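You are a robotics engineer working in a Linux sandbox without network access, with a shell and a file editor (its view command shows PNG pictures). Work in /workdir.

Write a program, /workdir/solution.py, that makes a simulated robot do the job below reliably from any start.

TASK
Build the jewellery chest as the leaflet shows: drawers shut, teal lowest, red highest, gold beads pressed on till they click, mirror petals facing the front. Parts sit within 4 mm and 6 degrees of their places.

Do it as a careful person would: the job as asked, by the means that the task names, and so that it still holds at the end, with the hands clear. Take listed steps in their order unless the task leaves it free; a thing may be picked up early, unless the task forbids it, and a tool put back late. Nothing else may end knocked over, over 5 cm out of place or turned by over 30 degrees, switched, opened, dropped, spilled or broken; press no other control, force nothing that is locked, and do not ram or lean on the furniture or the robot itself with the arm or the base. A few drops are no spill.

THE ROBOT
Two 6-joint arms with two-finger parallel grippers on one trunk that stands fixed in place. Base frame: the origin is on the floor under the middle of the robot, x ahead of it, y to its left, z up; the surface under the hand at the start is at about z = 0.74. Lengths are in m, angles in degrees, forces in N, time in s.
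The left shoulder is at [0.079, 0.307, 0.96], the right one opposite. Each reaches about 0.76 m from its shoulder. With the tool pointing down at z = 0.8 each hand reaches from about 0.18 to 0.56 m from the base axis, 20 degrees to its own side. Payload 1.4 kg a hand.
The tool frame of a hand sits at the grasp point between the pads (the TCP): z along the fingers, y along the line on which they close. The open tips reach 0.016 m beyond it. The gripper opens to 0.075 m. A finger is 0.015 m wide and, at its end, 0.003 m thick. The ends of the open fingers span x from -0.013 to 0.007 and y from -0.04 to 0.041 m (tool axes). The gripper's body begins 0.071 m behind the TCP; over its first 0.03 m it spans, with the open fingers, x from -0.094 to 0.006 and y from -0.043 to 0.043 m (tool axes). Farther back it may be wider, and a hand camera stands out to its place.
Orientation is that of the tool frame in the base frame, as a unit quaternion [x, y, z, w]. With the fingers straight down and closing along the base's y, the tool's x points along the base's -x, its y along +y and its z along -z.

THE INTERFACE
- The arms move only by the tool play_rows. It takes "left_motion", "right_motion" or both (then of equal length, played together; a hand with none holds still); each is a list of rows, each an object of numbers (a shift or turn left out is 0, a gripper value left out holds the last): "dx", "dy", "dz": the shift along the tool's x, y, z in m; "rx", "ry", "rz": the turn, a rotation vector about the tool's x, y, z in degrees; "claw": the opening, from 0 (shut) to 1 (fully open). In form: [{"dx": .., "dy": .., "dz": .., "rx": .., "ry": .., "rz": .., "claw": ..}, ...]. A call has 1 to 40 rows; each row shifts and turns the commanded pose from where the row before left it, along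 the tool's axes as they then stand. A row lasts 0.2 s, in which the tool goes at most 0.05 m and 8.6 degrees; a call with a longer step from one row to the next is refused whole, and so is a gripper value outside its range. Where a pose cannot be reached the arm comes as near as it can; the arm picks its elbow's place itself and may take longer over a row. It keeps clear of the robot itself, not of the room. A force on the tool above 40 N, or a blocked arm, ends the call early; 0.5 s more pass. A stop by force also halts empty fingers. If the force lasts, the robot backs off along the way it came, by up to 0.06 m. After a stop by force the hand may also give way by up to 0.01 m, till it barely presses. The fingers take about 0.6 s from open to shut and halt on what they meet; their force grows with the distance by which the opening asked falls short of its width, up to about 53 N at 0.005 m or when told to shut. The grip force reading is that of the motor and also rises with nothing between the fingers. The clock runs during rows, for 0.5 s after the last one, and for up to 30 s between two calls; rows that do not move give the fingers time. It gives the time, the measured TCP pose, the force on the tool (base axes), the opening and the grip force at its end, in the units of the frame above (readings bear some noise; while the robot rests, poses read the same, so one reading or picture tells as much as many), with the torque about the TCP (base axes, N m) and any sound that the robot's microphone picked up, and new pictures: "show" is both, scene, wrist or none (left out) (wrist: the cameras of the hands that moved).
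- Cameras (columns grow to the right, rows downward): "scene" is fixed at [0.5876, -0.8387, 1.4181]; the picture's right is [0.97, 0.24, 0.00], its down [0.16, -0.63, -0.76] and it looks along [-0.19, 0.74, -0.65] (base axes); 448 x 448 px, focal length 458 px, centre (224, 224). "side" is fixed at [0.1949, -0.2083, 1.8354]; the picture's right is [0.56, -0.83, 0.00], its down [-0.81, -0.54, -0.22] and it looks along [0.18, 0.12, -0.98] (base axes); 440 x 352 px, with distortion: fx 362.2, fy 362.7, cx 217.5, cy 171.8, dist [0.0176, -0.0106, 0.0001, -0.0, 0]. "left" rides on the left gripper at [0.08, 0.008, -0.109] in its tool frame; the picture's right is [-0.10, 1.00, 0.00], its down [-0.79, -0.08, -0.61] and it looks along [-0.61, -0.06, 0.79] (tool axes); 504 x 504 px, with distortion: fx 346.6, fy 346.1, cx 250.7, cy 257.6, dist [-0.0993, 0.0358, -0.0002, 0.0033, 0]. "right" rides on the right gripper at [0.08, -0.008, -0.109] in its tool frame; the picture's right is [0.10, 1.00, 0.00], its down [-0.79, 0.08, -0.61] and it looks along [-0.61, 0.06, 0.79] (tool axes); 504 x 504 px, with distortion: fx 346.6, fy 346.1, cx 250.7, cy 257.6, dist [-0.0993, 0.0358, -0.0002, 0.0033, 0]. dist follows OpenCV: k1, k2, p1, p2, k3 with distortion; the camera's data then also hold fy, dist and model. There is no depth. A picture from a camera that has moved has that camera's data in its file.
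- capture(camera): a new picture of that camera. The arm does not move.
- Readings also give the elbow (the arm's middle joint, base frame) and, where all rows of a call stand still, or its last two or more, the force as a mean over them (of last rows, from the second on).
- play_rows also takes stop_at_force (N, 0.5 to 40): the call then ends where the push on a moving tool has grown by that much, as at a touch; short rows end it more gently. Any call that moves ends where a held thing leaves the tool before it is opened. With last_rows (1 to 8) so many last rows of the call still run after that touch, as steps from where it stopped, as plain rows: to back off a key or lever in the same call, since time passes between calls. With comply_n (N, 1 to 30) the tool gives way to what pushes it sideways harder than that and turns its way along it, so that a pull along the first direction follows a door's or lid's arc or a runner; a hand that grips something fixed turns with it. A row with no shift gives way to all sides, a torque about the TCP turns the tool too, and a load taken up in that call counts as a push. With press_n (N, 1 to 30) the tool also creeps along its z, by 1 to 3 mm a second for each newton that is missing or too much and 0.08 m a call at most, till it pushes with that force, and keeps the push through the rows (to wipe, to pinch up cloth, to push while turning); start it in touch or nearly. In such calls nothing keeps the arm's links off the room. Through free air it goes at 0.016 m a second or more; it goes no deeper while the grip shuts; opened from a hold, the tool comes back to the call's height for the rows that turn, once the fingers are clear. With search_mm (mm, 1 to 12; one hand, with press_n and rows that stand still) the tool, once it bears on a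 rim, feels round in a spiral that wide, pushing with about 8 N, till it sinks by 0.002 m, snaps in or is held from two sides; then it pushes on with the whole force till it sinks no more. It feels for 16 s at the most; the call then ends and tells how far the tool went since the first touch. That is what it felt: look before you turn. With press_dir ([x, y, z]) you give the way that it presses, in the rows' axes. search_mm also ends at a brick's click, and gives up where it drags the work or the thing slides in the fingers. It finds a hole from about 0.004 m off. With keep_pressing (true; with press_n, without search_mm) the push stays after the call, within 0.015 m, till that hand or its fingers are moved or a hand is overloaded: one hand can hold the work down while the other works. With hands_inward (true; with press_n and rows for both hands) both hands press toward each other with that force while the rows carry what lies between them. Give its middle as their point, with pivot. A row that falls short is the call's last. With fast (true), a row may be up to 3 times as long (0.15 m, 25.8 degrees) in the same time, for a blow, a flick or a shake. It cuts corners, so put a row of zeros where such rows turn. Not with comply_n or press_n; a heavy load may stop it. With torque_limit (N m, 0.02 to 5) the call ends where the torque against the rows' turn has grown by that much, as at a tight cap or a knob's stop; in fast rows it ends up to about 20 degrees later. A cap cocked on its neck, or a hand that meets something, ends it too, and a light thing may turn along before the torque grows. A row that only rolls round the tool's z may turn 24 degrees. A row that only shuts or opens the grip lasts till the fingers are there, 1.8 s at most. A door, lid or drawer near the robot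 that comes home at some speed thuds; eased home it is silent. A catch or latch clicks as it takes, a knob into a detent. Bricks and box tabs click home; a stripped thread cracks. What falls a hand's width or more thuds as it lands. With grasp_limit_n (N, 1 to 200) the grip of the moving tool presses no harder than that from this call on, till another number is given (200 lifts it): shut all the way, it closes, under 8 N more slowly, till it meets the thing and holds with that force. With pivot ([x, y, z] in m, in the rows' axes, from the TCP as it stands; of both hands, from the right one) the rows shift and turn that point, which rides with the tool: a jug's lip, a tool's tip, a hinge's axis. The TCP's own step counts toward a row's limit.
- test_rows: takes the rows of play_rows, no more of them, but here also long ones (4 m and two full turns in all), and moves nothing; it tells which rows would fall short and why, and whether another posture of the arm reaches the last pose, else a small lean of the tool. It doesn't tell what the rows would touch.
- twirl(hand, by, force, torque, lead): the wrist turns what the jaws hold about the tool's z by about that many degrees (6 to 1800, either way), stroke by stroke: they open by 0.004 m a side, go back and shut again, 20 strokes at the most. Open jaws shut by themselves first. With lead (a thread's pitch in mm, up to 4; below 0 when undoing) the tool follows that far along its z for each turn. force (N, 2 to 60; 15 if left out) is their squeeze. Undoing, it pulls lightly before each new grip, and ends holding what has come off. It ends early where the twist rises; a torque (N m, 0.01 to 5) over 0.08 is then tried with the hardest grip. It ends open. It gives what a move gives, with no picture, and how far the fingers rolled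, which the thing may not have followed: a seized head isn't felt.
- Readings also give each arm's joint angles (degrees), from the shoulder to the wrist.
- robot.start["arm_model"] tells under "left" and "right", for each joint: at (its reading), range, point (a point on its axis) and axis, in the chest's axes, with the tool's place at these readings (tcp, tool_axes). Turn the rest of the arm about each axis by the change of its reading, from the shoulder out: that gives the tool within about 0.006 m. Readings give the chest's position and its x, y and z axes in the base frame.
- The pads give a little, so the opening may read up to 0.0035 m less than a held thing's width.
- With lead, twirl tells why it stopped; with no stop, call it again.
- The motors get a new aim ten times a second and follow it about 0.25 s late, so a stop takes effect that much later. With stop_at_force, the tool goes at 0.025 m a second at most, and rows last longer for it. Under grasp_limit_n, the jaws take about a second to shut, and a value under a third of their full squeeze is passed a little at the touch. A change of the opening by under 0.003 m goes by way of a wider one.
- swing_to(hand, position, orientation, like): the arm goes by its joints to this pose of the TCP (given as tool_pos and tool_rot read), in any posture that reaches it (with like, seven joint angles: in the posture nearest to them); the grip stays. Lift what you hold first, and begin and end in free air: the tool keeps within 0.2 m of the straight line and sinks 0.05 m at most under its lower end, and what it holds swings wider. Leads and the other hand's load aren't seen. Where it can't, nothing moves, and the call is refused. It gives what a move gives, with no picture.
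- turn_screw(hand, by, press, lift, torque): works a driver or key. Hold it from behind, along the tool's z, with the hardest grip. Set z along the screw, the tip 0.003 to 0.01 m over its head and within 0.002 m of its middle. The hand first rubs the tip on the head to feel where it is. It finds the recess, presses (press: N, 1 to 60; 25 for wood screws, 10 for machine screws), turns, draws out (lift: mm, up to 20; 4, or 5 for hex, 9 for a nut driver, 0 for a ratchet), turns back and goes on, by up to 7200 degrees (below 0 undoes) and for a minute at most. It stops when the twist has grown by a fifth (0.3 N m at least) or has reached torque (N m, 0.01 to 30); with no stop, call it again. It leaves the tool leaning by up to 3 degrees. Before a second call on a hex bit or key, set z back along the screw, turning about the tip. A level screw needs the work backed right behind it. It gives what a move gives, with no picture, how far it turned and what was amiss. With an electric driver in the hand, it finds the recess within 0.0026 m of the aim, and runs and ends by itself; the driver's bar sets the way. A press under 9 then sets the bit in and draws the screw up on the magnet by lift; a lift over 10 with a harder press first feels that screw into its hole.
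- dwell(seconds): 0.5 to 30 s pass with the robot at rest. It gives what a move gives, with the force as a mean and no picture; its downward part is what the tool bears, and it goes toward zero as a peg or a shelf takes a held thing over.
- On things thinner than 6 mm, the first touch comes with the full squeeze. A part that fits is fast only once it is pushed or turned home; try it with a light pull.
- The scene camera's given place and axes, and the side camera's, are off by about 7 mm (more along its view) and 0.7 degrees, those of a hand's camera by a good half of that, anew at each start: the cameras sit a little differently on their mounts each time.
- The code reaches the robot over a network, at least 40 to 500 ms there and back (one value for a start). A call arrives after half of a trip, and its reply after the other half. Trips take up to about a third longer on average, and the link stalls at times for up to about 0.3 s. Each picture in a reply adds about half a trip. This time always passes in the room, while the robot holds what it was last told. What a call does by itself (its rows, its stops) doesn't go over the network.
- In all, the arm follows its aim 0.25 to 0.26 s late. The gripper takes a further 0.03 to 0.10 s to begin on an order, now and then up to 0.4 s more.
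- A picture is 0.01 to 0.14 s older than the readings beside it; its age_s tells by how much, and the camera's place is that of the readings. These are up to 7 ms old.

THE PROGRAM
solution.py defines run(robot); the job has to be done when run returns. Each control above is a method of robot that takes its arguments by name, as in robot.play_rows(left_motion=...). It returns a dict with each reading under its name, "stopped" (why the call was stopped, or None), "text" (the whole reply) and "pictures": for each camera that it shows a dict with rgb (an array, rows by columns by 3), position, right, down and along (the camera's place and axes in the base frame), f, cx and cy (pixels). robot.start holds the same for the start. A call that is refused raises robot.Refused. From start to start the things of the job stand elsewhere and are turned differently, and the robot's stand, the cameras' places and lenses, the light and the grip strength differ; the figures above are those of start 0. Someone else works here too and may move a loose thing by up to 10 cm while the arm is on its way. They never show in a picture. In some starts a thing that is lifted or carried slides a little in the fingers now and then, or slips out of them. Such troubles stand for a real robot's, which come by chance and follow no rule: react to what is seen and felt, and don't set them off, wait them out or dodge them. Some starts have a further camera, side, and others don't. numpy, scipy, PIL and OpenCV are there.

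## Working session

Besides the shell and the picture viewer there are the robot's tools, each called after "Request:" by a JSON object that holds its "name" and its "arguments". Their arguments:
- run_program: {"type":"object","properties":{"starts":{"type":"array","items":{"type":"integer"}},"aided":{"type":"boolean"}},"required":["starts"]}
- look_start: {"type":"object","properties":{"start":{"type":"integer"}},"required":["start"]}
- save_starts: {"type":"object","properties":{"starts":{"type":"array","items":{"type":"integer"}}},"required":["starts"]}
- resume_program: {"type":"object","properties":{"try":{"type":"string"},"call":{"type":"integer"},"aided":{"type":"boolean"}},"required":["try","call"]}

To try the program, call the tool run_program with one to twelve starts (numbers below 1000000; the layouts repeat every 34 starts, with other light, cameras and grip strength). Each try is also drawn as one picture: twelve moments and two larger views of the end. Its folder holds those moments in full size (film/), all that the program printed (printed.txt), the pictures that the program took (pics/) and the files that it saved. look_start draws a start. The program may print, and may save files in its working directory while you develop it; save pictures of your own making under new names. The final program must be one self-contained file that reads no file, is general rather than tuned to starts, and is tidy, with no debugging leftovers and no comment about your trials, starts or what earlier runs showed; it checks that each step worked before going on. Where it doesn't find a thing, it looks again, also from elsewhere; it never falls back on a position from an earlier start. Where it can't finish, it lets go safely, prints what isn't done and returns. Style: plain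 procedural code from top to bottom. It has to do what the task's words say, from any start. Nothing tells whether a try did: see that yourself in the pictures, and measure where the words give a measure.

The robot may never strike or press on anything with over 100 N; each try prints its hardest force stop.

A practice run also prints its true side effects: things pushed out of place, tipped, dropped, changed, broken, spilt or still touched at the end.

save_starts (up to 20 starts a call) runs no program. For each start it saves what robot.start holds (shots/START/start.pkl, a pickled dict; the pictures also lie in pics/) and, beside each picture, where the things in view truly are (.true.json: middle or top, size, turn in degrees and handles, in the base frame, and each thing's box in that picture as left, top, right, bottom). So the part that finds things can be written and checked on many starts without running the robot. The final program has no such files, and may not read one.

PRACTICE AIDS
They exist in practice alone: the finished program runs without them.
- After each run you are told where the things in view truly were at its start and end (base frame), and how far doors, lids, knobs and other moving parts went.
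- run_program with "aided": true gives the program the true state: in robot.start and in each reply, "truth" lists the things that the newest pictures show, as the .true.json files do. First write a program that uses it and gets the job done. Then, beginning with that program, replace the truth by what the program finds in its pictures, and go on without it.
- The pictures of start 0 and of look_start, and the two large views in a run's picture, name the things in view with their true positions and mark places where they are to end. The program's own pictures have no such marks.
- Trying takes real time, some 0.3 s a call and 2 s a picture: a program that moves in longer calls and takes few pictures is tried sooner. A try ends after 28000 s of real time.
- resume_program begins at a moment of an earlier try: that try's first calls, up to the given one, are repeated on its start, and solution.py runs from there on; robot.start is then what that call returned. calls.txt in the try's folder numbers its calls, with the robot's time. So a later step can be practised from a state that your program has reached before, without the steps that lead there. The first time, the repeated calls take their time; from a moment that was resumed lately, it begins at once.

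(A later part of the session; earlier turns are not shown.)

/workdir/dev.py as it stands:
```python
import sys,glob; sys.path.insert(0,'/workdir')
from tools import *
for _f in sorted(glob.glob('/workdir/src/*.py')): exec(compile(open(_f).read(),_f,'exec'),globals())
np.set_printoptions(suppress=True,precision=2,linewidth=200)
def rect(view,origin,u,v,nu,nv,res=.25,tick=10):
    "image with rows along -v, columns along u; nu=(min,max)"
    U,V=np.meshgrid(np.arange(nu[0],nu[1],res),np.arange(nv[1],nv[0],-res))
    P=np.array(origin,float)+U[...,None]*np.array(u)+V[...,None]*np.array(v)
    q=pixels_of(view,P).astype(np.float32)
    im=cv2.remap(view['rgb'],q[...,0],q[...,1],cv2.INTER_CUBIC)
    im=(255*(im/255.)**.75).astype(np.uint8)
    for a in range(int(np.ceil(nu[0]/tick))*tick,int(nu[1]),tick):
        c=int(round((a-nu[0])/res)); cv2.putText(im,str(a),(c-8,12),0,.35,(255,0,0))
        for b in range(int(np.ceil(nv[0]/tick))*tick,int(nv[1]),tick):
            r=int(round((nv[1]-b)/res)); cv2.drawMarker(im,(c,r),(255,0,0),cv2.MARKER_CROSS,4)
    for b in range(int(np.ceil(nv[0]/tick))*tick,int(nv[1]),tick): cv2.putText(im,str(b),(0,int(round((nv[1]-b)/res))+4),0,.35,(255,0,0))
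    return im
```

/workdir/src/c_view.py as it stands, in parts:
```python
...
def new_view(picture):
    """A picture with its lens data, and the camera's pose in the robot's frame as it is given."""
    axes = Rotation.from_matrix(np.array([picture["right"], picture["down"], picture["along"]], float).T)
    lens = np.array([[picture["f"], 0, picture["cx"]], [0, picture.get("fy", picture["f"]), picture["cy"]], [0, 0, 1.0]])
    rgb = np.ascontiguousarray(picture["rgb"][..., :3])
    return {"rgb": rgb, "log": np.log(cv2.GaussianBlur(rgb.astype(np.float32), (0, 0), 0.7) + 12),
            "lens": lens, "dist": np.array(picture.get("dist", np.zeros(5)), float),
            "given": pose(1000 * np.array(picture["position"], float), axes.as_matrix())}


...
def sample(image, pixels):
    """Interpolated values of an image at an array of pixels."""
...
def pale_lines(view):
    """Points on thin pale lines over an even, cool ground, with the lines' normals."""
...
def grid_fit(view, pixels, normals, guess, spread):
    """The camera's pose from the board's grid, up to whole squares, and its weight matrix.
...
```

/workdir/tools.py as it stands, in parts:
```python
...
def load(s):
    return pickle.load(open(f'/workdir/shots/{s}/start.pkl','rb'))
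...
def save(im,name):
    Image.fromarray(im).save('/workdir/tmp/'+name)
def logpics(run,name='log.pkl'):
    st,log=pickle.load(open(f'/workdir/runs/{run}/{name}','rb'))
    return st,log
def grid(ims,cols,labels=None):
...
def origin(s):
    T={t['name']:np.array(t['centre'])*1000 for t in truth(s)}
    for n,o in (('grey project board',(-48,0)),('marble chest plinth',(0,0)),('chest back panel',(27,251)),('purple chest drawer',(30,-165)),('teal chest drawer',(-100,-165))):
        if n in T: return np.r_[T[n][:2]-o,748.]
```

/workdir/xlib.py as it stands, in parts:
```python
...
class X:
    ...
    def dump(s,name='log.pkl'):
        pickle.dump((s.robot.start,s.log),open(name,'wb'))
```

```bash
cd /workdir; cat > src/a_geom.py <<'E'
import numpy as np
import cv2
from scipy import ndimage
from scipy.spatial import ConvexHull
from scipy.spatial.transform import Rotation

# Lengths are in mm, angles in degrees, poses are 4 x 4 matrices.  The work frame is that of the
# project board: the origin lies on its surface under the middle of the plinth's jig, x points
# away from the robot and z up.

HANDS = ("left", "right")
OTHER = {"left": "right", "right": "left"}
X, Y, Z = np.eye(3)


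# ---------------------------------------------------------------- poses (single or stacked)

def turn(vector):
    """Rotation matrix of a rotation vector."""
    vector = np.array(vector, float)
    return Rotation.from_rotvec(vector.reshape(-1, 3), degrees=True).as_matrix().reshape(vector.shape + (3,))


def turn_of(R):
    """Rotation vector of a rotation matrix."""
    return Rotation.from_matrix(R[..., :3, :3].reshape(-1, 3, 3)).as_rotvec(degrees=True).reshape(R.shape[:-2] + (3,))


def pose(position=(0, 0, 0), R=np.eye(3)):
    position = np.asarray(position, float)
    T = np.zeros(np.broadcast_shapes(position.shape[:-1], R.shape[:-2]) + (4, 4))
    T[..., :3, :3], T[..., :3, 3], T[..., 3, 3] = R, position, 1
    return T


def inverse(T):
    return np.linalg.inv(T)


def apply(T, points):
    points = np.asarray(points, float)
    return points @ T[..., :3, :3].swapaxes(-1, -2) + (T[..., :3, 3] if T.ndim == 2 else T[..., None, :3, 3])


def shifted(T, shift):
    return pose(T[..., :3, 3] + shift, T[..., :3, :3])


def nudged(T, step):
    """T shifted by step[:3] and turned about its own origin by step[3:], in the outer axes."""
    step = np.asarray(step, float)
    return pose(T[..., :3, 3] + step[..., :3], turn(step[..., 3:]) @ T[..., :3, :3])


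def difference(A, B):
    """The step that nudges B to A."""
    return np.concatenate([A[..., :3, 3] - B[..., :3, 3],
                           turn_of(A[..., :3, :3] @ B[..., :3, :3].swapaxes(-1, -2))], -1)


def length(vector):
    return np.linalg.norm(vector, axis=-1)


def unit(vector):
    return vector / length(vector)[..., None]


def cross(a, b):
    """Cross product along the last axis; much quicker than numpy's for small arrays."""
    return a[..., [1, 2, 0]] * b[..., [2, 0, 1]] - a[..., [2, 0, 1]] * b[..., [1, 2, 0]]


def tool_pose(position, yaw=0.0, pitch=0.0, roll=0.0):
    """Fingers down, pitched away from the hand camera, then turned about the vertical."""
    return pose(position, turn(Z * yaw) @ turn(-Y * pitch) @ turn(X * roll) @ np.diag([-1.0, 1, -1]))


def part_pose(position, yaw=0.0):
    return pose(position, turn(Z * yaw))


def yaw_of(T):
    return float(np.degrees(np.arctan2(T[1, 0], T[0, 0])))
E
cat > src/b_arm.py <<'E'


# ---------------------------------------------------------------- the arms and their errors

# Joint angles count from the posture with the upper arm upright and the forearm and the fingers
# pointing ahead.  LINKS leads from each joint to the next in that posture, and last to the TCP.
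AXES = np.array([Z, Y, Y, Y, Z, X])
LINKS = np.array([[20, 0, 0], [0, 0, 264], [245, 0, 60], [74, 0, 0], [0, 0, 0], [166.3, 0, -44]])
TOOL = turn(Y * 90)
LIMITS = np.array([[-140, 140], [-88, 118], [-88, 85], [-88, 88], [-88, 88], [-118, 118]])
STRAIGHT_ELBOW = -76.2

# What is learnt about an arm from its camera's pictures, with its spread before the first one:
# joint offsets, sag per N m, place and tilt of the arm's base, and the camera's seat on the hand.
OFFSET, SAG, BASE, SEAT = slice(0, 6), slice(6, 12), slice(12, 18), slice(18, 24)
USUAL_ERROR = np.r_[np.zeros(6), 0, 0.04, 0.08, 0.3, 1.0, 0, np.zeros(12)]
ERROR_SPREAD = np.r_[0.7, 0.8, 0.8, 3.5, 2, 3, 0.001, 0.04, 0.06, 0.3, 0.5, 0.001,
                     15, 15, 6, 0.4, 1.0, 1.0, 3, 3, 3, 0.3, 0.3, 0.3]


def new_arm(start, hand):
    chest = pose(1000 * np.array(start["chest position"]), np.array(start["chest axes"], float).T)
    foot = apply(chest, 1000 * np.array(start["arm_model"][hand]["point"][0]) * [1, 1, 0])
    reading = read_pose(start, hand)
    return {"name": hand, "foot": pose(foot, turn(turn_of(chest))), "board": np.eye(4),
            "camera": inverse(reading) @ given_pose(start["pictures"][hand]),
            "error": USUAL_ERROR.copy(), "usual": USUAL_ERROR.copy(), "doubt": np.diag(ERROR_SPREAD ** 2),
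            "spread": ERROR_SPREAD.copy(), "sightings": []}


def read_pose(reply, hand):
    return pose(1000 * np.array(reply[hand + "_tool_pos"]), Rotation.from_quat(reply[hand + "_tool_rot"]).as_matrix())


def given_pose(picture):
    axes = np.array([picture["right"], picture["down"], picture["along"]], float).T
    return pose(1000 * np.array(picture["position"], float), turn(turn_of(axes)))


def forward(base, q):
    """Tool pose at joint angles q, and the pose of each link with its origin in its joint."""
    turns, T, links = pose(R=turn(np.asarray(q)[..., None] * AXES)), base, []
    for i in range(6):
        links.append(T @ turns[..., i, :, :])
        T = links[-1] @ pose(LINKS[i])
    return T @ pose(R=TOOL), np.stack(links, -3)


def joints_for(base, T):
    """Joint angles for a tool pose.  Beyond reach the elbow's angle goes on past straight."""
    T = inverse(base) @ T @ pose(R=TOOL.T) @ pose(-LINKS[5])
    x, y, z = np.moveaxis(T[..., :3, 3], -1, 0)
    swivel = np.degrees(np.arctan2(y, x))
    R = turn(-swivel[..., None] * Z) @ T[..., :3, :3]
    dip, side = np.arctan2(-R[..., 2, 0], R[..., 0, 0]), np.arcsin(np.clip(R[..., 1, 0], -1, 1))
    roll = np.arctan2(-R[..., 1, 2], R[..., 1, 1])
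    out, up = np.hypot(x, y) - LINKS[0, 0] - LINKS[3, 0] * np.cos(dip), z + LINKS[3, 0] * np.sin(dip)
    upper, fore = length(LINKS[1]), length(LINKS[2])
    cosine = (out ** 2 + up ** 2 - upper ** 2 - fore ** 2) / (2 * upper * fore)
    bend = np.arccos(np.clip(cosine, -1, 1))
    shoulder = np.degrees(np.arctan2(out, up) - np.arctan2(fore * np.sin(bend), upper + fore * np.cos(bend)))
    elbow = np.degrees(bend) + STRAIGHT_ELBOW
    return np.stack([swivel, shoulder, elbow - 100 * np.maximum(cosine - 1, 0), np.degrees(dip) - shoulder - elbow,
                     np.degrees(side), np.degrees(roll)], -1)


def gravity_torques(q):
    tool, links = forward(np.eye(4), q)
    points, axes = links[..., :3, 3], (links[..., :3, :3] @ AXES[..., None])[..., 0]
    shares = np.array([[0, .5, .5, 0, 0, 0], [0, 0, .5, .5, 0, 0], [0, 0, 0, .3, .7, 0], [0, 0, 0, 0, 0, 1]])
    centres = np.concatenate([shares @ points, apply(tool, [[-40, 0, -90]])], -2)
    borne = np.triu(np.ones((6, 5)), -1) * 9.81 * np.array([1.3, 1.0, 0.4, 0.4, 0.6])
    return (axes * cross(borne @ centres - borne.sum(1)[:, None] * points, -Z)).sum(-1) / 1000


def true_base(arm):
    return inverse(arm["board"]) @ nudged(arm["foot"], arm["error"][BASE])


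def bend_of(arm, q):
    """How far the joints truly are from their readings."""
    return arm["error"][OFFSET] + arm["error"][SAG] * gravity_torques(q)


def camera_seat(arm):
    return nudged(arm["camera"], arm["error"][SEAT])


def twists(points, axes, at):
    """Shift of the point `at` and turn, per degree about each of the axes (as columns)."""
    return np.vstack([np.radians(cross(axes, at - points)).T, axes.T])


def true_camera(arm, q):
    """The camera's pose in the work frame at joint angles as read, and its slopes by the errors."""
    base = true_base(arm)
    tool, links = forward(base, q + bend_of(arm, q))
    camera = tool @ camera_seat(arm)
    by_joint = twists(links[:, :3, 3], (links[:, :3, :3] @ AXES[..., None])[..., 0], camera[:3, 3])
    outer = inverse(arm["board"])[:3, :3]
    by_base = np.hstack([np.vstack([outer, 0 * outer]), twists(base[None, :3, 3], outer.T, camera[:3, 3])])
    return camera, np.hstack([by_joint, by_joint * gravity_torques(q), by_base, np.kron(np.eye(2), tool[:3, :3])])


def learn_errors(arm):
    """Fits the arm's errors to all sightings: camera poses found on the board, with their weights."""
    for _ in range(4):
        H = np.diag(arm["spread"] ** -2.0)
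        g = H @ (arm["usual"] - arm["error"])
        for q, seen, weight in arm["sightings"]:
            camera, A = true_camera(arm, q)
            miss = difference(seen, camera)
            trust = 1 / (1 + miss @ weight @ miss / 30) if len(arm["sightings"]) > 4 else 1
            H, g = H + trust * A.T @ weight @ A, g + trust * A.T @ weight @ miss
        step = np.linalg.solve(H, g)
        arm["error"] = arm["error"] + step
        if np.abs(step).max() < 0.2:
            break
    arm["doubt"] = np.linalg.inv(H)
E
python - <<'E'
s=open('/workdir/src/c_view.py').read()
s=s.replace('''    axes = Rotation.from_matrix(np.array([picture["right"], picture["down"], picture["along"]], float).T)
''','').replace('''            "given": pose(1000 * np.array(picture["position"], float), axes.as_matrix())}''','''            "given": given_pose(picture)}''')
open('/workdir/src/c_view.py','w').write(s)
E
cat > tmp/t7.py <<'E'
exec(open('/workdir/dev.py').read())
st,log=logpics('006_start0'); st4,log4=logpics('004_start0')
print({k:v for k,v in st['pictures']['left'].items() if k!='rgb'})
for h in HANDS:
    a=new_arm(st,h); prev=None
    for i,l in enumerate(log4+log[:72]):
        if l[0]!=h or 'claw' in l[1]: continue
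        T=read_pose(l[3],h); q=joints_for(a['foot'],T); c=joints_for(a['foot'],pose(l[2][0]*1000,l[2][1]))
        if i%12==0: print('   chk',q,np.array(l[3][h+'_joint angles']),np.abs(difference(forward(a['foot'],q)[0],T)).max())
        if prev is not None and h=='right': print(i,'dq',np.round(c-prev),'lag',c-q,'elb',round(q[2]-STRAIGHT_ELBOW))
        prev=c
E
python tmp/t7.py
```

```text
{'position': array([0.22, 0.41, 1.08]), 'right': array([0.09, 1.  , 0.01]), 'down': array([ 0.79, -0.08,  0.61]), 'along': array([ 0.61, -0.04, -0.79]), 'f': 346.6, 'cx': 250.7, 'cy': 257.6, 'fy': 346.1, 'dist': array([-0.1 ,  0.04, -0.  ,  0.  ,  0.  ]), 'model': 'radial', 'age_s': 0.029}
   chk [-9.51 37.44  3.99 48.24 -0.14 18.28] [  9.5  37.4   0.   93.9  48.3  89.9 -18.3] 0.1529341947488092
   chk [-39.62  28.49 -13.2   63.64 -13.87  36.06] [ 39.6  28.5   0.   76.8  63.7  76.2 -36. ] 0.172580799880393
   chk [-34.59  28.5  -15.96  65.32   3.15 -21.98] [34.6 28.5  0.  74.  65.3 93.2 21.9] 0.17259989444380608
   chk [-30.59  58.47 -65.32  81.33  -1.79  -2.29] [30.6 58.5  0.  24.5 81.5 88.3  2.3] 0.16157571502492374
   chk [ 14.39  60.07 -58.2   82.46   0.45  14.2 ] [14.4 60.1  0.  31.6 82.6 89.6 14.3] 0.1689236491124575
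1 dq [ 1.  6. 27. -6.  0.  1.] lag [  0.57  10.44 -26.79   8.    -0.13   0.45] elb 12
2 dq [  1. -16.  47. -17.   0.   1.] lag [-0.09  0.36 -3.25 -7.27 -0.16 -0.07] elb 36
3 dq [  4. -28.  53. -44.  -7.   3.] lag [ -0.19   1.96   0.27 -11.13  -1.01  -0.5 ] elb 86
4 dq [ -2.  11. -31.  39.   7.  -1.] lag [-0.24  0.23  0.87 -8.97 -0.09 -0.35] elb 54
5 dq [  2.   8.  -5.  -3.  -0. -78.] lag [-0.08  1.23 -1.8  -8.02 -0.74 -0.44] elb 51
6 dq [ 0.  1. -8. -4. 17.  2.] lag [-0.19  0.59 -0.25 -8.57 -0.63 -0.07] elb 42
7 dq [ 0. -5.  2. -3.  8.  3.] lag [-0.3  -1.52  2.26 -9.54 -0.51 -0.54] elb 41
8 dq [  3.  15. -50.  34.  -9.   1.] lag [  0.94   1.9  -14.95   7.59  -4.44  -0.1 ] elb 8
9 dq [ 12.   4. -74.   8. -16.  10.] lag [ 12.55   6.34 -90.57  17.38 -20.61   9.93] elb 10
10 dq [  4.   1. -33.  -1.   0.   4.] lag [  16.45    6.72 -122.     16.93  -20.18   14.1 ] elb 8
11 dq [-10.  -0.  10.   0.   0.  60.] lag [   5.8     6.95 -113.05   17.51  -18.84   69.95] elb 9
   chk [ 38.17  51.51 -42.8   72.23  -7.59  27.21] [38.2 51.7  0.  46.8 72.5 97.6 27.1] 0.17196616647231622
12 dq [  7. -20. 139. -33.  -9.   6.] lag [ -0.28  -0.31   1.71 -10.17  -1.62  -0.75] elb 33
13 dq [  3.  12. -17.  23.   9.   4.] lag [ 0.19  5.78 -9.27  0.41 -0.21  0.29] elb 27
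14 dq [  3. -15.  30. -15.  -0. -67.] lag [-0.18 -0.49 -0.04 -2.56 -0.1  -0.4 ] elb 48
15 dq [ -9. -16.  40. -39.  14.  -8.] lag [-0.51  0.07  0.21 -3.18  0.57 -0.44] elb 88
16 dq [ -6.   3. -26.  37. -14.  72.] lag [-0.55 -0.07  0.03 -2.17  0.24  0.02] elb 62
17 dq [-30.   0.  16. -17.  -0. -30.] lag [ 0.18  1.02  0.07 -3.09  1.57  0.04] elb 78
18 dq [ -1. -19.  34. -30.   1.  -1.] lag [ 0.43  1.66  0.46 -4.4   1.74  0.52] elb 112
19 dq [ -6.  13. -19.  21.  -1.  73.] lag [ 0.19  2.05 -0.7  -2.65  2.43  0.55] elb 94
20 dq [-8.  2. -4.  2. -0. -8.] lag [ 0.26  2.58 -1.02 -2.45  2.48  0.06] elb 91
21 dq [ -5.  12. -15.   3.  -0. -85.] lag [ 0.5   2.07 -1.1  -2.1   2.33  0.36] elb 76
22 dq [ 14. -30.   2.  27.   0.  14.] lag [ 0.13 -0.5   1.82 -3.45  1.95  0.09] elb 75
32 dq [ 13.  27. -37.  -2.   9. -41.] lag [-0.19  0.64 -0.89  0.57  0.51 -0.4 ] elb 41
33 dq [-10.   3.  16.  -6.  14. -41.] lag [-0.05  0.52 -0.3   0.54  0.18 -0.45] elb 56
34 dq [ -6. -33.  33. -20. -24. 111.] lag [-0.   -0.5   0.48 -0.07 -0.06  0.39] elb 88
35 dq [ 42.  41. -62.  30.  -8. -15.] lag [ 0.4   0.21 -0.4   0.43 -0.17 -0.36] elb 27
   chk [ 27.45  32.96 -21.11  57.   -17.22  37.35] [ 27.5  33.    0.   68.8  57.1 107.3  37.4] 0.17254290615244372
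36 dq [ -3. -21.  29. -21.  -8.  31.] lag [ 0.11 -0.68  0.66 -0.6  -0.51  0.34] elb 55
37 dq [ -9.   1.   2.   8.  37. -83.] lag [-0.14  0.47 -0.57  0.6   0.44 -0.58] elb 59
38 dq [ 1.  1. -3.  2. -1.  2.] lag [ 0.23  0.48 -0.87  0.63 -0.33  0.07] elb 56
39 dq [-2. -3.  6. -3.  3. -3.] lag [-0.4  -0.8   0.43 -0.32  0.53 -0.5 ] elb 61
40 dq [ 15. -20.  28. -15. -44. 113.] lag [ 0.04  0.24 -0.34  0.14 -0.03 -0.08] elb 89
41 dq [ -29.   31.  -48.   21.   43. -102.] lag [-0.1   0.46 -0.05 -0.01  0.31 -0.47] elb 40
42 dq [ -1. -21.  46. -10. -22. -47.] lag [-0.12 -0.27  0.32 -0.36 -0.1  -0.41] elb 86
43 dq [ -3.  16. -39.   5.  30.  40.] lag [-0.14 -0.04  0.45 -0.7   0.43  0.24] elb 47
44 dq [ 28. -14.  25.   2. -25.  68.] lag [ 0.14 -0.17  0.02  0.67 -0.37 -0.02] elb 72
45 dq [ -5. -12.  12. -23.  -5. -15.] lag [-0.19 -0.45  0.47 -0.37  0.28 -0.4 ] elb 84
46 dq [ 1.  2. -4.  3. -1.  1.] lag [ 0.03  0.42 -0.31  0.43  0.15  0.23] elb 81
47 dq [-1. -4.  7. -5.  2. -3.] lag [-0.23 -0.82  0.8  -0.78  0.46 -0.33] elb 87
   chk [  6.34  40.38 -29.71  74.05   0.52 -82.88] [  6.4  40.4   0.   60.3  74.1  89.5 -82.8] 0.17238612451001245
48 dq [-15.  31. -42.  37.   2. -92.] lag [-0.28  0.45 -0.79  0.68 -0.14 -0.43] elb 46
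49 dq [-12. -26.  45. -20.  -5. 110.] lag [-0.23 -0.45  0.17 -0.22 -0.07 -0.03] elb 90
50 dq [ 15.  26. -34.   8.   8. -69.] lag [ 0.09  0.15 -0.05  0.28  0.18 -0.28] elb 56
51 dq [-21. -10.  10.   1.  -2.  36.] lag [-0.27 -0.13 -0.16  0.23 -0.16 -0.04] elb 66
52 dq [ 15.  -7.  11. -28. -21.  34.] lag [ 0.15  0.22 -0.53  0.21 -0.12  0.07] elb 78
53 dq [ 29.  18. -33.  44.  16. -49.] lag [ 0.19  0.53 -0.46  0.34  0.18 -0.43] elb 45
54 dq [ 1.  3. -5.  3. -1.  1.] lag [ 0.2   0.38 -0.43  0.47 -0.36 -0.  ] elb 40
55 dq [-1. -5. 10. -6.  2. -3.] lag [-0.19 -0.36 -0.05  0.08  0.2  -0.36] elb 49
56 dq [ -4. -13.  15.  -8.  19. -37.] lag [-0.15 -0.43  0.47 -0.03  0.29 -0.16] elb 64
57 dq [ -6.   0.   1.  -4. -31.  77.] lag [-0.25  0.82 -0.99  0.69 -0.23  0.23] elb 66
58 dq [ 12.  18. -28.   8.  11. -39.] lag [ 0.28  0.39 -0.51  0.68  0.3  -0.49] elb 37
59 dq [-26. -16.  33. -10.  10.  -0.] lag [-0.08 -0.39  0.08  0.12  0.41 -0.17] elb 69
   chk [  7.32  29.1  -17.17  73.71   7.82 -21.29] [  7.4  29.2   0.   72.7  73.8  82.2 -21.3] 0.1725495750082473
60 dq [  0.  -1. -11.  12.   0.   0.] lag [ 0.07 -0.33 -0.5   0.38  0.31 -0.01] elb 59
61 dq [-27.   2.   6.  -8.  -6.   2.] lag [ 0.05  0.59 -0.7   0.07 -0.24  0.27] elb 65
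67 dq [ 30. -26.  24.   7.  -1.  29.] lag [-0.22 -0.17 -0.03  0.39 -0.43 -0.34] elb 88
```

```bash
cd /workdir; cat > src/d_shape.py <<'E'


# ---------------------------------------------------------------- shapes made of convex pieces

def box(x, y, z):
    return np.array([[a, b, c] for a in x for b in y for c in z], float)


def plate(outline, y):
    """An outline of (half width, height) pairs, mirrored in x, between two values of y."""
    return np.array([[side * half, b, z] for half, z in outline for side in (-1, 1) for b in y], float)


def lathed(outline, sides=16):
    """An outline of (radius, height) pairs, turned about z."""
    angles = np.arange(sides) * 2 * np.pi / sides
    return np.array([[r * np.cos(a), r * np.sin(a), z] for r, z in outline for a in angles])


def spaced(a, b, step):
    count = max(1, int(round(length(b - a) / step)))
    return a + (np.arange(count)[:, None] + 0.5) / count * (b - a)


def new_shape(pieces, marks=(), step=3.0):
    """Planes, edge points and face points of (colour, corners) pieces; marks are openings on faces.

    A row of edges holds a point, the edge's direction, and the normals of the two faces there."""
    planes, edges, faces = [], [], []
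    for colour, corners in list(pieces) + list(marks):
        hull = ConvexHull(corners)
        normals, own = hull.equations[:, :3], np.unique(hull.equations.round(5) + 0.0, axis=0)
        planes.append(own)
        for i, triangle in enumerate(hull.simplices):
            for k, j in enumerate(hull.neighbors[i]):
                a, b = corners[np.delete(triangle, k)]
                if j > i and normals[i] @ normals[j] < 0.999 and length(b - a) > 0.8:
                    edges += [(len(planes) - 1, colour, [p, unit(b - a), normals[i], normals[j]]) for p in spaced(a, b, step)]
        for plane in own:
            rim = corners[np.abs(corners @ plane[:3] + plane[3]) < 0.01]
            u = unit(rim[1] - rim[0])
            axes = np.array([u, cross(plane[:3], u)])
            low, high = ((rim - rim[0]) @ axes.T).min(0), ((rim - rim[0]) @ axes.T).max(0)
            spots = np.stack(np.meshgrid(*[spaced(low[[k]], high[[k]], 2 * step) for k in (0, 1)]), -1).reshape(-1, 2)
            spots = rim[0] + spots @ axes
            spots = spots[(spots @ own[:, :3].T + own[:, 3]).max(1) < 0.01]
            faces += [(colour, [p, plane[:3]]) for p in (spots if len(spots) else [rim.mean(0)])]
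    most = max(map(len, planes))
    corners = np.vstack([corners for _, corners in pieces])
    shape = {"planes": np.array([np.resize(own, (most, 4)) for own in planes[:len(pieces)]]),
             "corners": corners, "low": corners.min(0), "high": corners.max(0)}
    owner, colours, edges = (np.array(column) for column in zip(*edges))
    across = 0.3 * (edges[:, 2] - edges[:, 3])
    bare = np.minimum(distance_to(shape, edges[:, 0] + across), distance_to(shape, edges[:, 0] - across)) > 0.001
    bare |= (owner >= len(pieces)) & (distance_to(shape, edges[:, 0]) > 0.01)
    shape["edges"], shape["edge colours"] = edges[bare], colours[bare]
    colours, faces = (np.array(column) for column in zip(*faces))
    bare = distance_to(shape, faces[:, 0] + 0.2 * faces[:, 1]) > 0.1
    shape["faces"], shape["face colours"] = faces[bare], colours[bare]
    shape["skin"] = np.vstack([corners, shape["edges"][::2, 0], shape["faces"][::2, 0]])
    return shape


def distance_to(shape, points):
    """At least this far are points, given in the shape's frame, from it; below zero inside."""
    planes = shape["planes"]
    heights = points @ planes[..., :3].reshape(-1, 3).T + planes[..., 3].ravel()
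    return heights.reshape((len(points),) + planes.shape[:2]).max(2).min(1)


def clearance(points, bodies, enough=30.0):
    """Each point's distance from the nearest of the (shape, pose) bodies, up to `enough`."""
    flat = points.reshape(-1, 3)
    gaps, low, high = np.full(len(flat), float(enough)), flat.min(0), flat.max(0)
    for shape, T in bodies:
        corners = apply(T, shape["corners"])
        if (corners.min(0) - enough < high).all() and (corners.max(0) + enough > low).all():
            near = np.nonzero(((flat > corners.min(0) - enough) & (flat < corners.max(0) + enough)).all(1))[0]
            gaps[near] = np.minimum(gaps[near], distance_to(shape, apply(inverse(T), flat[near])))
    return gaps.reshape(points.shape[:-1])


def hidden(points, eye, bodies, margin):
    """Which of the points the bodies, grown by the margin, hide from the eye."""
    blocked, rays = np.zeros(len(points), bool), unit(points - eye)
    for shape, T in bodies:
        middle, radius = apply(T, (shape["low"] + shape["high"]) / 2) - eye, length(shape["high"] - shape["low"]) / 2
        near = np.nonzero(~blocked & (length(cross(rays, middle)) < radius + 5))[0]
        normals, offsets = shape["planes"][..., :3], shape["planes"][..., 3] - margin
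        here = np.tensordot(apply(inverse(T), points[near]), normals, (1, 2)) + offsets
        there = normals @ apply(inverse(T), eye) + offsets
        share = here / np.where(here == there, 1e-9, here - there)
        enter = np.where(here > 0, np.where(there < 0, share, 2), 0).max(2)
        leave = np.where((here <= 0) & (there > 0), share, 1).min(2)
        blocked[near] = (enter < leave).any(1)
    return blocked
E
cat > src/e_parts.py <<'E'


# ---------------------------------------------------------------- the kit and the hands

def jig_pieces():
    return [("wood", box((a * 53, a * 62), (b * 43, b * 68), (0, 8))) for a in (-1, 1) for b in (-1, 1)] + \
           [("wood", box((a * 37, a * 53), (b * 59, b * 68), (0, 8))) for a in (-1, 1) for b in (-1, 1)]


SHAPES = {
    "jig": new_shape(jig_pieces()),
    "plinth": new_shape([("marble", box((-52, 52), (-58, 58), (0, 22)))],
                        [("dark", box((-13.5, 16.5), (b * 41.35, b * 46.65), (21.95, 22.05))) for b in (-1, 1)]
                        + [("dark", box((34.35, 39.65), (-15, 15), (21.95, 22.05)))]),
}
E
cat > tmp/cal0.py <<'E'
exec(open('/workdir/dev.py').read())
st,log=logpics('006_start0'); st4,log4=logpics('004_start0')
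V={}
for h in HANDS:
    a=new_arm(st,h); a['board']=pose([503,-150,748]); a['spread'][12:15]=3; a['doubt']=np.diag(a['spread']**2)
    for name,L in (('c',log[:72]),('v',log4)):
      for i,l in enumerate(L):
        if l[0]!=h or h not in l[3]['pictures'] or 'claw' in l[1]: continue
        v=new_view(l[3]['pictures'][h]); q=joints_for(a['foot'],v['given']@inverse(a['camera']))
        cam,A=true_camera(a,q); sd=np.sqrt(np.diag(A@a['doubt']@A.T))
        bad=q[2]<-52 or (name=='v' and i in (2,29)) or (name=='c' and i in(59,60,39))
        f=grid_fit(v,*pale_lines(v),cam,(12,3) if bad or name=='v' else (max(2,sd[2]),max(.5,sd[3:].max())))
        if f is None: print(name,i,'none'); continue
        if not a['sightings']:
            b=dict(a); b['sightings']=[(q,f[0],np.diag([1e-4,1e-4,1,30,30,30]))]; learn_errors(b); cam=true_camera(b,q)[0]
            f=(shifted(f[0],np.r_[np.round((cam-f[0])[:2,3]/20)*20,0]),f[1])
        if name=='v' or i%6==0: print(name,i,difference(f[0],cam),sd if name=='c' else '')
        v['pose']=f[0]; v['gap']=1000*l[3][h+'_finger_gap']
        V[name,i]=v
        if name=='c' and not bad:
            a['sightings'].append((q,f[0],np.linalg.inv(np.linalg.inv(f[1])+np.diag([.8,.8,.5,.08,.08,.15])**2))); learn_errors(a)
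    print(h,a['error'])
pickle.dump(V,open('tmp/V.pkl','wb'))
ims=[rect(V['v',i],(0,0,z),-Y,X,(-80,80),(-70,70),.4) for i,z in ((4,22),(5,22),(12,22),(4,8),(5,8),(12,8))]
save(grid(ims,3),'a.png')
E
python tmp/cal0.py
```

```text
c 36 [-1.72  1.15  0.01 -0.01 -0.01  0.01] [10.99 11.54  9.15  3.08  3.25  3.11]
c 39 none
c 42 [-0.28 -0.33 -0.18  0.   -0.02 -0.14] [0.65 0.64 0.35 0.07 0.07 0.08]
c 48 [-0.41 -1.99  0.1  -0.1   0.06 -0.12] [0.54 0.75 0.35 0.09 0.11 0.08]
c 54 [ 0.14  0.74 -0.09 -0.07 -0.01  0.05] [0.62 0.36 0.32 0.09 0.06 0.06]
c 60 [-7.99  4.47 -9.33  1.37  2.13 -0.13] [0.27 0.27 0.18 0.03 0.04 0.04]
v 23 [-0.31 -0.37  0.59  0.18  0.09  0.08] 
v 24 [-0.33  0.34  0.7   0.12  0.09  0.19] 
v 25 [-0.12 -0.14  0.45  0.05  0.11 -0.01] 
v 26 [ 0.24 -1.11  0.92  0.08  0.06 -0.24] 
v 27 [-0.89  1.58  0.03  0.06  0.1   0.05] 
v 28 [ 7.64 -3.05 17.71 -1.23 -3.58 -0.16] 
v 29 [  8.56  -5.41 -20.64   2.33   5.01   0.12] 
v 30 [-0.63 -0.82  0.34  0.01  0.11 -0.19] 
v 31 [ 0.78  0.12 -0.19 -0.    0.01  0.1 ] 
left [ 0.09  0.42 -0.73 -4.53 -0.53 -5.21  0.    0.05  0.06  0.35  1.64 -0.   -2.05  3.97 -0.41  0.11 -1.1   0.2  -1.19  1.79 -0.31 -0.39  0.05 -0.09]
c 0 [-9.02  5.42  0.08 -0.01  0.   -0.  ] [12.16 10.57 11.39  2.11  3.88  3.2 ]
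c 6 [ 0.73 -1.42  0.65 -0.02  0.02 -0.22] [0.52 0.5  0.26 0.05 0.05 0.07]
c 12 [-0.08  0.12  0.07 -0.   -0.08 -0.2 ] [0.52 0.4  0.26 0.06 0.07 0.05]
c 18 [-0.11 -1.33 -0.29 -0.07  0.01 -0.16] [0.28 0.29 0.18 0.03 0.03 0.04]
c 24 [-0.09  0.57  0.91 -0.04  0.07  0.12] [0.3  0.35 0.15 0.04 0.04 0.03]
v 0 [-5.33 17.03 -9.85 -0.78  2.89 -0.2 ] 
v 1 [ -9.4   -3.94 -13.09  -1.     3.55  -0.25] 
v 2 [ 7.5   0.86  5.09  1.17 -3.44 -0.13] 
v 3 [ 0.97 -0.58 -0.21  0.08 -0.02 -0.17] 
v 4 [ 0.4   0.66 -0.84  0.04 -0.18  0.12] 
v 5 [ 0.61 -0.97 -0.63  0.06 -0.1  -0.12] 
v 6 [ 0.46 -1.72 -0.37  0.02  0.04 -0.08] 
v 7 [ 0.68 -1.79 -0.5   0.01  0.21 -0.1 ] 
v 8 [ 10.47  -6.78 -13.3   -1.46   3.41  -0.15] 
v 9 [ 13.07  -5.91 -12.75  -0.93   2.25  -0.17] 
v 10 [14.73 -5.15 -2.9   0.22 -0.42 -0.21] 
v 11 [15.28 -4.51 -3.62  0.23 -0.49 -0.15] 
v 12 [ 0.45 -0.59 -0.69 -0.04  0.09 -0.16] 
v 13 [ 0.69 -0.   -0.66  0.13 -0.32 -0.18] 
v 14 [ 0.55  0.05 -0.44 -0.03  0.02 -0.14] 
v 15 [-0.43  0.69 -0.04 -0.09  0.14  0.09] 
v 16 [-0.34 21.34 -0.52  0.16 -0.09  0.14] 
v 17 [-0.02  0.56 -0.6   0.07 -0.24  0.07] 
v 18 [-0.54  0.3  -0.58 -0.05  0.03  0.07] 
v 19 [ 0.39 -0.66  0.05  0.12  0.05  0.09] 
v 20 [ 0.61 -0.86  0.09  0.11  0.04  0.05] 
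v 21 [-0.07  0.06 -0.64 -0.16 -0.22  0.02] 
v 22 none
right [ 0.24  0.67  0.08  2.46 -1.55  1.32  0.    0.03  0.07  0.42  1.71  0.   -8.6  -0.9  -1.11 -0.06 -1.44  0.48 -0.83 -1.68 -1.9   0.13 -0.23  0.05]
```

View /workdir/tmp/a.png

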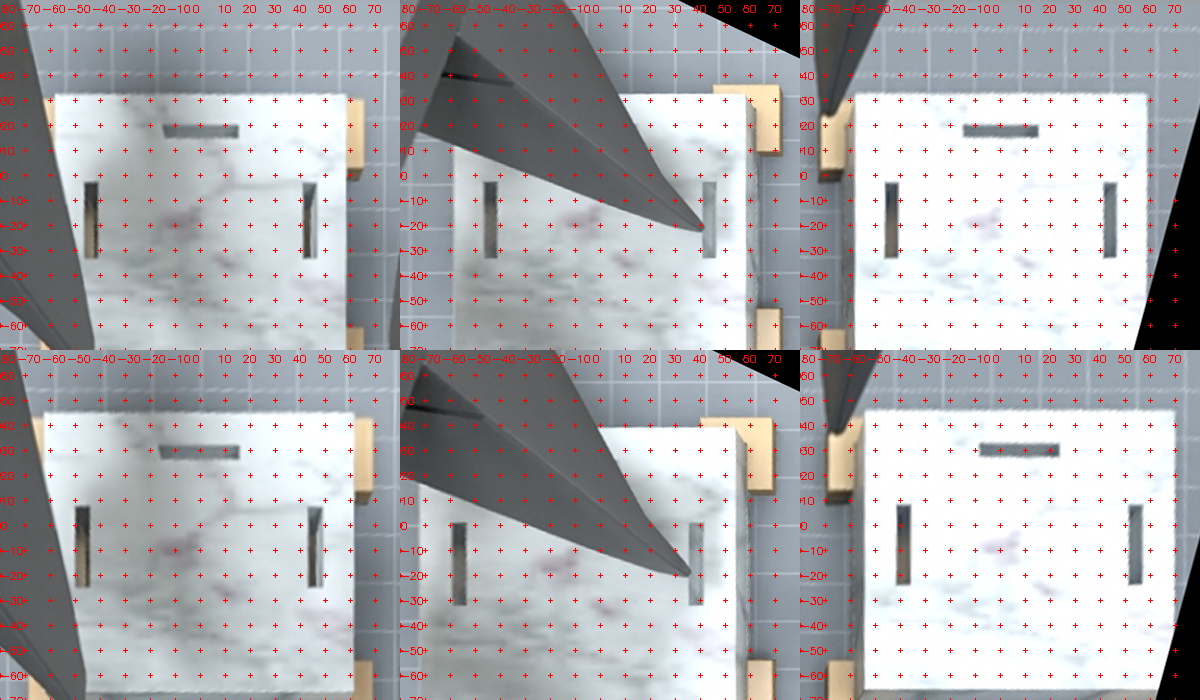

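```bash
cd /workdir; sed -i "s/a\['board'\]=pose(\[503,-150,748\])/a['board']=pose([488,-150,748])/" tmp/cal0.py; python tmp/cal0.py | tail -1; cat > tmp/t8.py <<'E'
exec(open('/workdir/dev.py').read())
V=pickle.load(open('tmp/V.pkl','rb'))
ims=[rect(V['v',6],(27,133.5,0),X,Z,(-55,55),(-5,145),.25),rect(V['v',7],(27,133.5,0),X,Z,(-55,55),(-5,145),.25),
 rect(V['v',26],(27,253,0),X,Z,(-55,55),(-5,145),.25),rect(V['v',27],(27,253,0),X,Z,(-55,55),(-5,145),.25)]
ims2=[rect(V['v',i],(0,0,z),-Y,X,(-290,-60),(-150,90),.4) for i,z in ((12,12),(30,12),(13,12))]
a=grid(ims,4); b=grid(ims2,3); w=max(a.shape[1],b.shape[1])
save(np.vstack([np.pad(i,((0,0),(0,w-i.shape[1]),(0,0))) for i in (a,b)]),'a.png')
E
python tmp/t8.py
```

```text
right [ 0.24  0.71  0.04  2.46 -1.55  1.31  0.    0.03  0.07  0.42  1.7   0.   -3.75 -0.87 -1.05 -0.06 -1.44  0.48 -0.84 -1.71 -1.87  0.12 -0.23  0.05]
```

View /workdir/tmp/a.png

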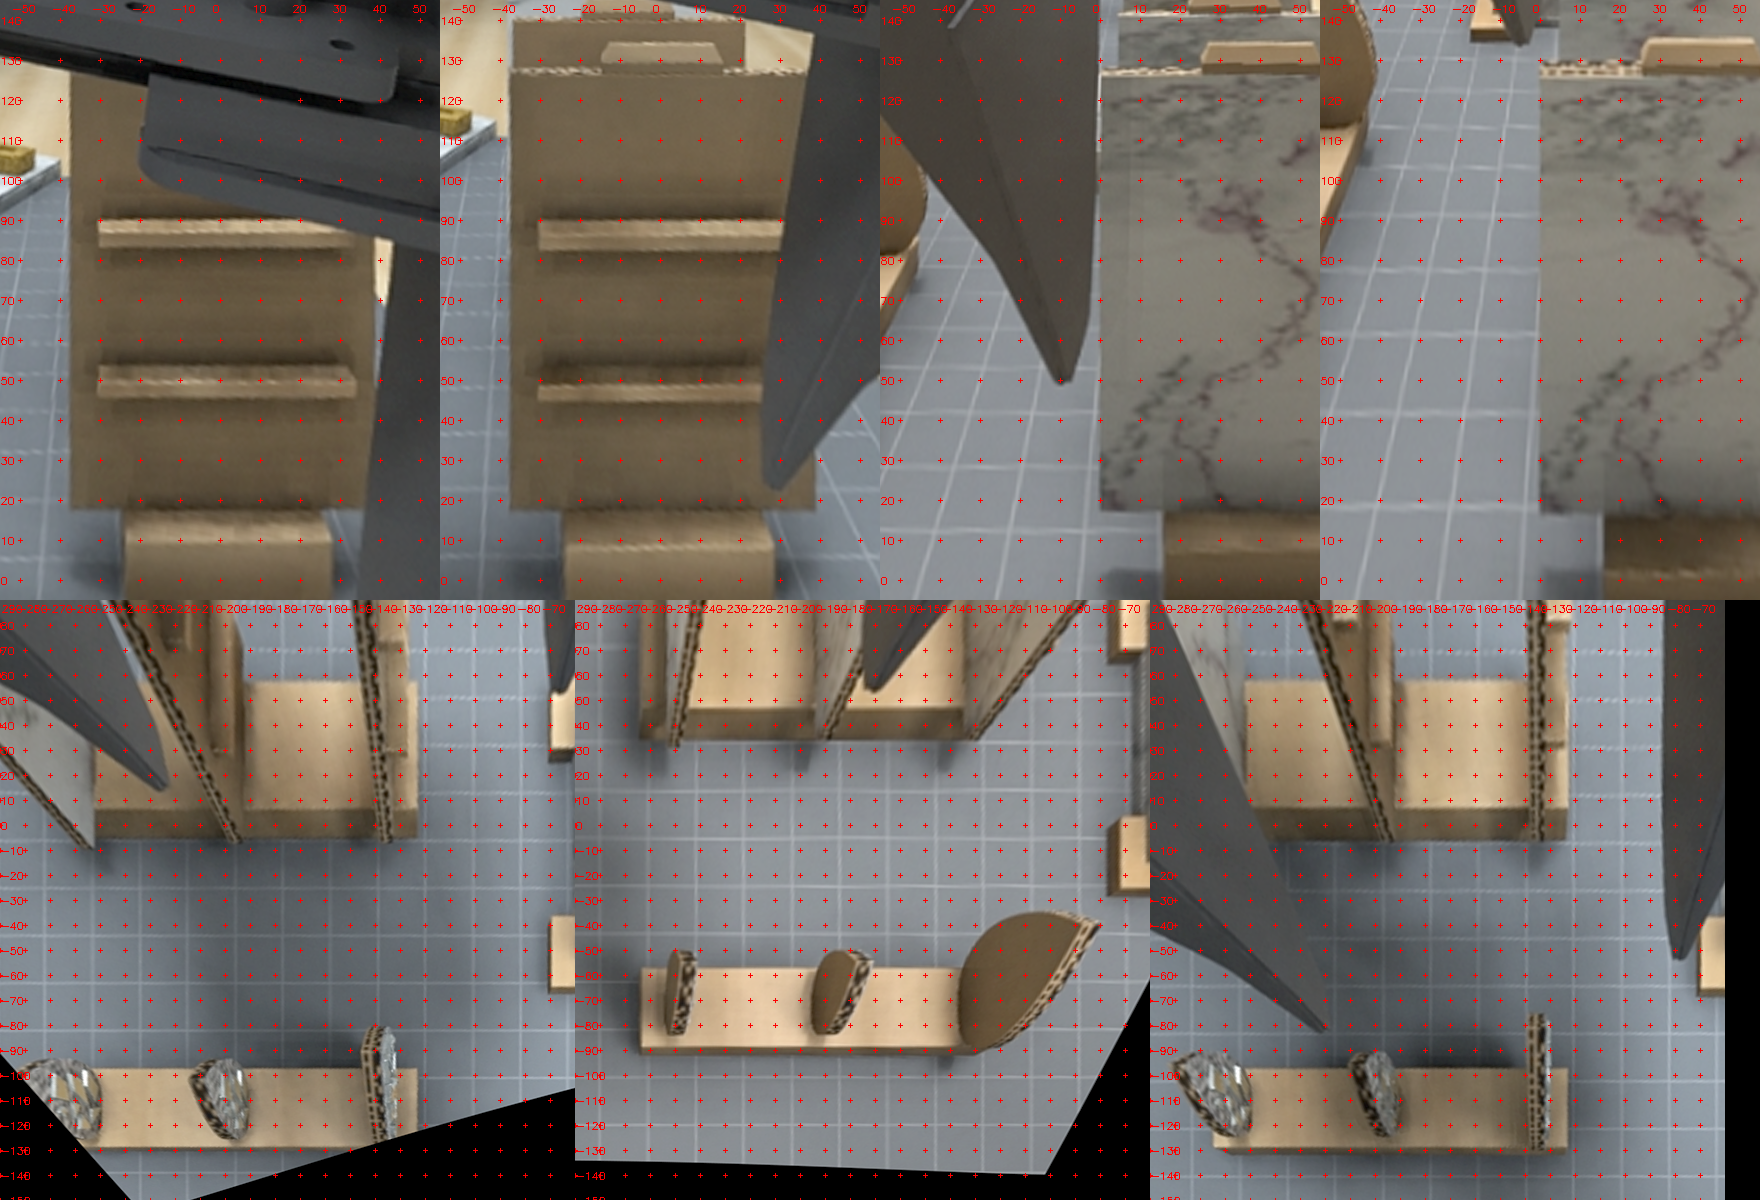

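```bash
cd /workdir; sed -i "s/a\['board'\]=pose(\[488,-150,748\])/a['board']=pose([488 if h=='right' else 525,-150,748])/" tmp/cal0.py; python tmp/cal0.py | grep -E "^(left|right)"; cat > tmp/t9.py <<'E'
exec(open('/workdir/dev.py').read())
import time
ims=[];lab=[]
for s in range(40):
  st=load(s)
  for h in HANDS:
    v=new_view(st['pictures'][h]); t=time.time(); p,n=pale_lines(v)
    g=shifted(v['given'],-origin(s)); f=grid_fit(v,p,n,g,(10,3.5))
    ref=np.median(sample(v['log'],p+3.5*n),0) if len(p) else None
    print(s,h[0],len(p),None if f is None else difference(f[0],g).round(0),(np.exp(ref)-12).round(0) if len(p) else '',end=' | ' if h=='left' else '\n')
    if f is None: ims.append(up(v['rgb'],.5)); lab.append(f'{s}{h[0]}')
print(time.time()-t)
save(grid(ims[:24],8,lab),'a.png')
E
python tmp/t9.py
```

```text
left [ 0.09  0.45 -0.76 -4.52 -0.53 -5.21  0.    0.05  0.06  0.35  1.64 -0.   -0.16  3.96 -0.41  0.11 -1.1   0.2  -1.2   1.79 -0.32 -0.39  0.05 -0.09]
right [ 0.24  0.71  0.04  2.46 -1.55  1.31  0.    0.03  0.07  0.42  1.7   0.   -3.75 -0.87 -1.05 -0.06 -1.44  0.48 -0.84 -1.71 -1.87  0.12 -0.23  0.05]
0 l 1928 [-1. -8.  1.  0. -3.  5.] [119. 124. 129.] | 0 r 6589 None [137. 150. 161.]
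1 l 6602 None [116. 117. 123.] | 1 r 7038 None [ 96.  99. 103.]
2 l 2414 [16.  3.  5. -0.  0. -1.] [91. 91. 90.] | 2 r 7089 None [104. 106. 108.]
3 l 2449 [-4. -4. 12. -0.  2. -1.] [113. 116. 119.] | 3 r 6943 None [126. 136. 144.]
4 l 1574 [-4.  3. -4. -0. -2. -0.] [86. 85. 82.] | 4 r 5287 None [116. 113. 110.]
5 l 2811 None [117. 126. 131.] | 5 r 7327 [-3. 21.  4.  2. -1. -1.] [100. 109. 114.]
6 l 1674 [-0.  2.  1. -0.  1.  1.] [ 95. 100. 102.] | 6 r 7046 [-6. 10. -1. -0. -2.  5.] [108. 114. 116.]
7 l 5612 [  4. -13.  12.   0.   2.  -3.] [126. 125. 122.] | 7 r 5874 None [130. 124. 118.]
8 l 2568 None [110. 106. 102.] | 8 r 6132 None [141. 141. 140.]
9 l 2305 [  7.  -9. -15.  -2.  -2.  -1.] [ 96. 101. 104.] | 9 r 6657 [-15.  18.   7.  -1.   0.   3.] [118. 123. 122.]
10 l 4972 [ 3. -1.  6.  1.  3.  4.] [115. 124. 126.] | 10 r 5370 [ 3. 17.  3.  2.  2. -2.] [124. 127. 126.]
11 l 2062 None [ 82.  91. 100.] | 11 r 6540 None [113. 118. 125.]
12 l 2541 None [105. 110. 109.] | 12 r 2039 [11.  3.  4. -1.  4.  1.] [106. 112. 115.]
13 l 2650 [ 1.  1. -7.  1. -1.  5.] [113. 120. 124.] | 13 r 6260 [-12.  20.  -4.  -1.   2.  -2.] [115. 119. 123.]
14 l 6700 None [133. 138. 145.] | 14 r 7440 [-15.  13.  -6.   0.  -1.   2.] [127. 136. 145.]
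15 l 2599 [22.  4.  2. -1.  1. -2.] [128. 135. 143.] | 15 r 3292 [ -5.   1. -10.   2.  -1.   0.] [116. 121. 127.]
16 l 6892 [  6. -17. -10.   1.  -1.  -2.] [109. 112. 109.] | 16 r 6204 [ 2. 27.  4.  0. -1. -2.] [117. 123. 120.]
17 l 6167 None [ 90. 101. 107.] | 17 r 6808 [ 3. 21. -5. -1. -1.  1.] [114. 125. 134.]
18 l 6150 None [140. 126. 119.] | 18 r 6768 None [103. 109. 112.]
19 l 2499 [ 3. -1. -9. -2. -0. -0.] [100. 105. 103.] | 19 r 6911 None [110. 114. 114.]
20 l 2197 [-5.  7. -3. -0. -2.  1.] [131. 128. 119.] | 20 r 6643 None [136. 134. 130.]
21 l 2516 [ 6.  3. -7. -0. -1.  0.] [114. 117. 117.] | 21 r 6576 None [116. 124. 128.]
22 l 3016 [  3. -11.  -8.  -2.  -1.  -4.] [105. 112. 112.] | 22 r 6432 None [123. 127. 127.]
23 l 2100 [11.  5. -8. -1. -3.  1.] [96. 98. 95.] | 23 r 5388 None [121. 120. 117.]
24 l 6858 None [114. 123. 131.] | 24 r 2979 [ 3. -7.  2. -0. -0. -0.] [120. 132. 138.]
25 l 2607 None [ 92.  98. 100.] | 25 r 6816 None [103. 112. 113.]
26 l 6187 None [108. 114. 119.] | 26 r 6335 [-1. 15.  6.  1.  0. -2.] [109. 114. 118.]
27 l 2453 [-0.  5.  4.  0.  2. -2.] [ 97. 102. 108.] | 27 r 7121 None [ 94. 107. 119.]
28 l 1929 [ 0.  7. -6. -2. -1. -0.] [108. 109. 109.] | 28 r 5482 None [121. 126. 130.]
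29 l 6098 [ -4. -26.  -4.  -0.  -1.   1.] [133. 131. 126.] | 29 r 6217 None [125. 125. 123.]
30 l 5939 None [118. 115. 111.] | 30 r 6977 [-2. 20.  7. -3. -1.  5.] [114. 115. 113.]
31 l 2224 [-4.  8.  0. -2. -3.  1.] [ 97. 100. 104.] | 31 r 7028 [-4. 12.  7. -1.  4.  1.] [128. 135. 135.]
32 l 7330 [-17.  -5.  -7.  -1.  -1.   3.] [92. 95. 96.] | 32 r 7419 [-7. 18.  2. -3.  2.  3.] [122. 132. 137.]
33 l 7011 [ 2. -4. -2. -3.  0.  3.] [94. 99. 94.] | 33 r 7537 [-9. 23. -5.  1. -3. -1.] [109. 110. 103.]
34 l 2094 None [86. 88. 88.] | 34 r 6042 None [117. 123. 129.]
35 l 2498 [ -8. -10.  -5.  -2.  -0.   2.] [ 97.  99. 101.] | 35 r 7066 None [101. 102. 106.]
36 l 6211 None [106. 114. 117.] | 36 r 6290 None [ 95. 104. 109.]
37 l 2429 [17.  1. 12. -0.  2. -2.] [114. 121. 132.] | 37 r 6769 None [128. 134. 144.]
38 l 1410 [-2. -9. -3. -1. -1.  0.] [113. 117. 116.] | 38 r 3366 [ -4. -11.  -4.   3.  -1.  -6.] [115. 120. 121.]
39 l 2669 [  2. -16.  -6.  -1.  -1.   2.] [102. 106. 107.] | 39 r 6910 [-20.  20.  -5.   1.  -0.  -1.] [112. 115. 116.]
0.13708972930908203
```

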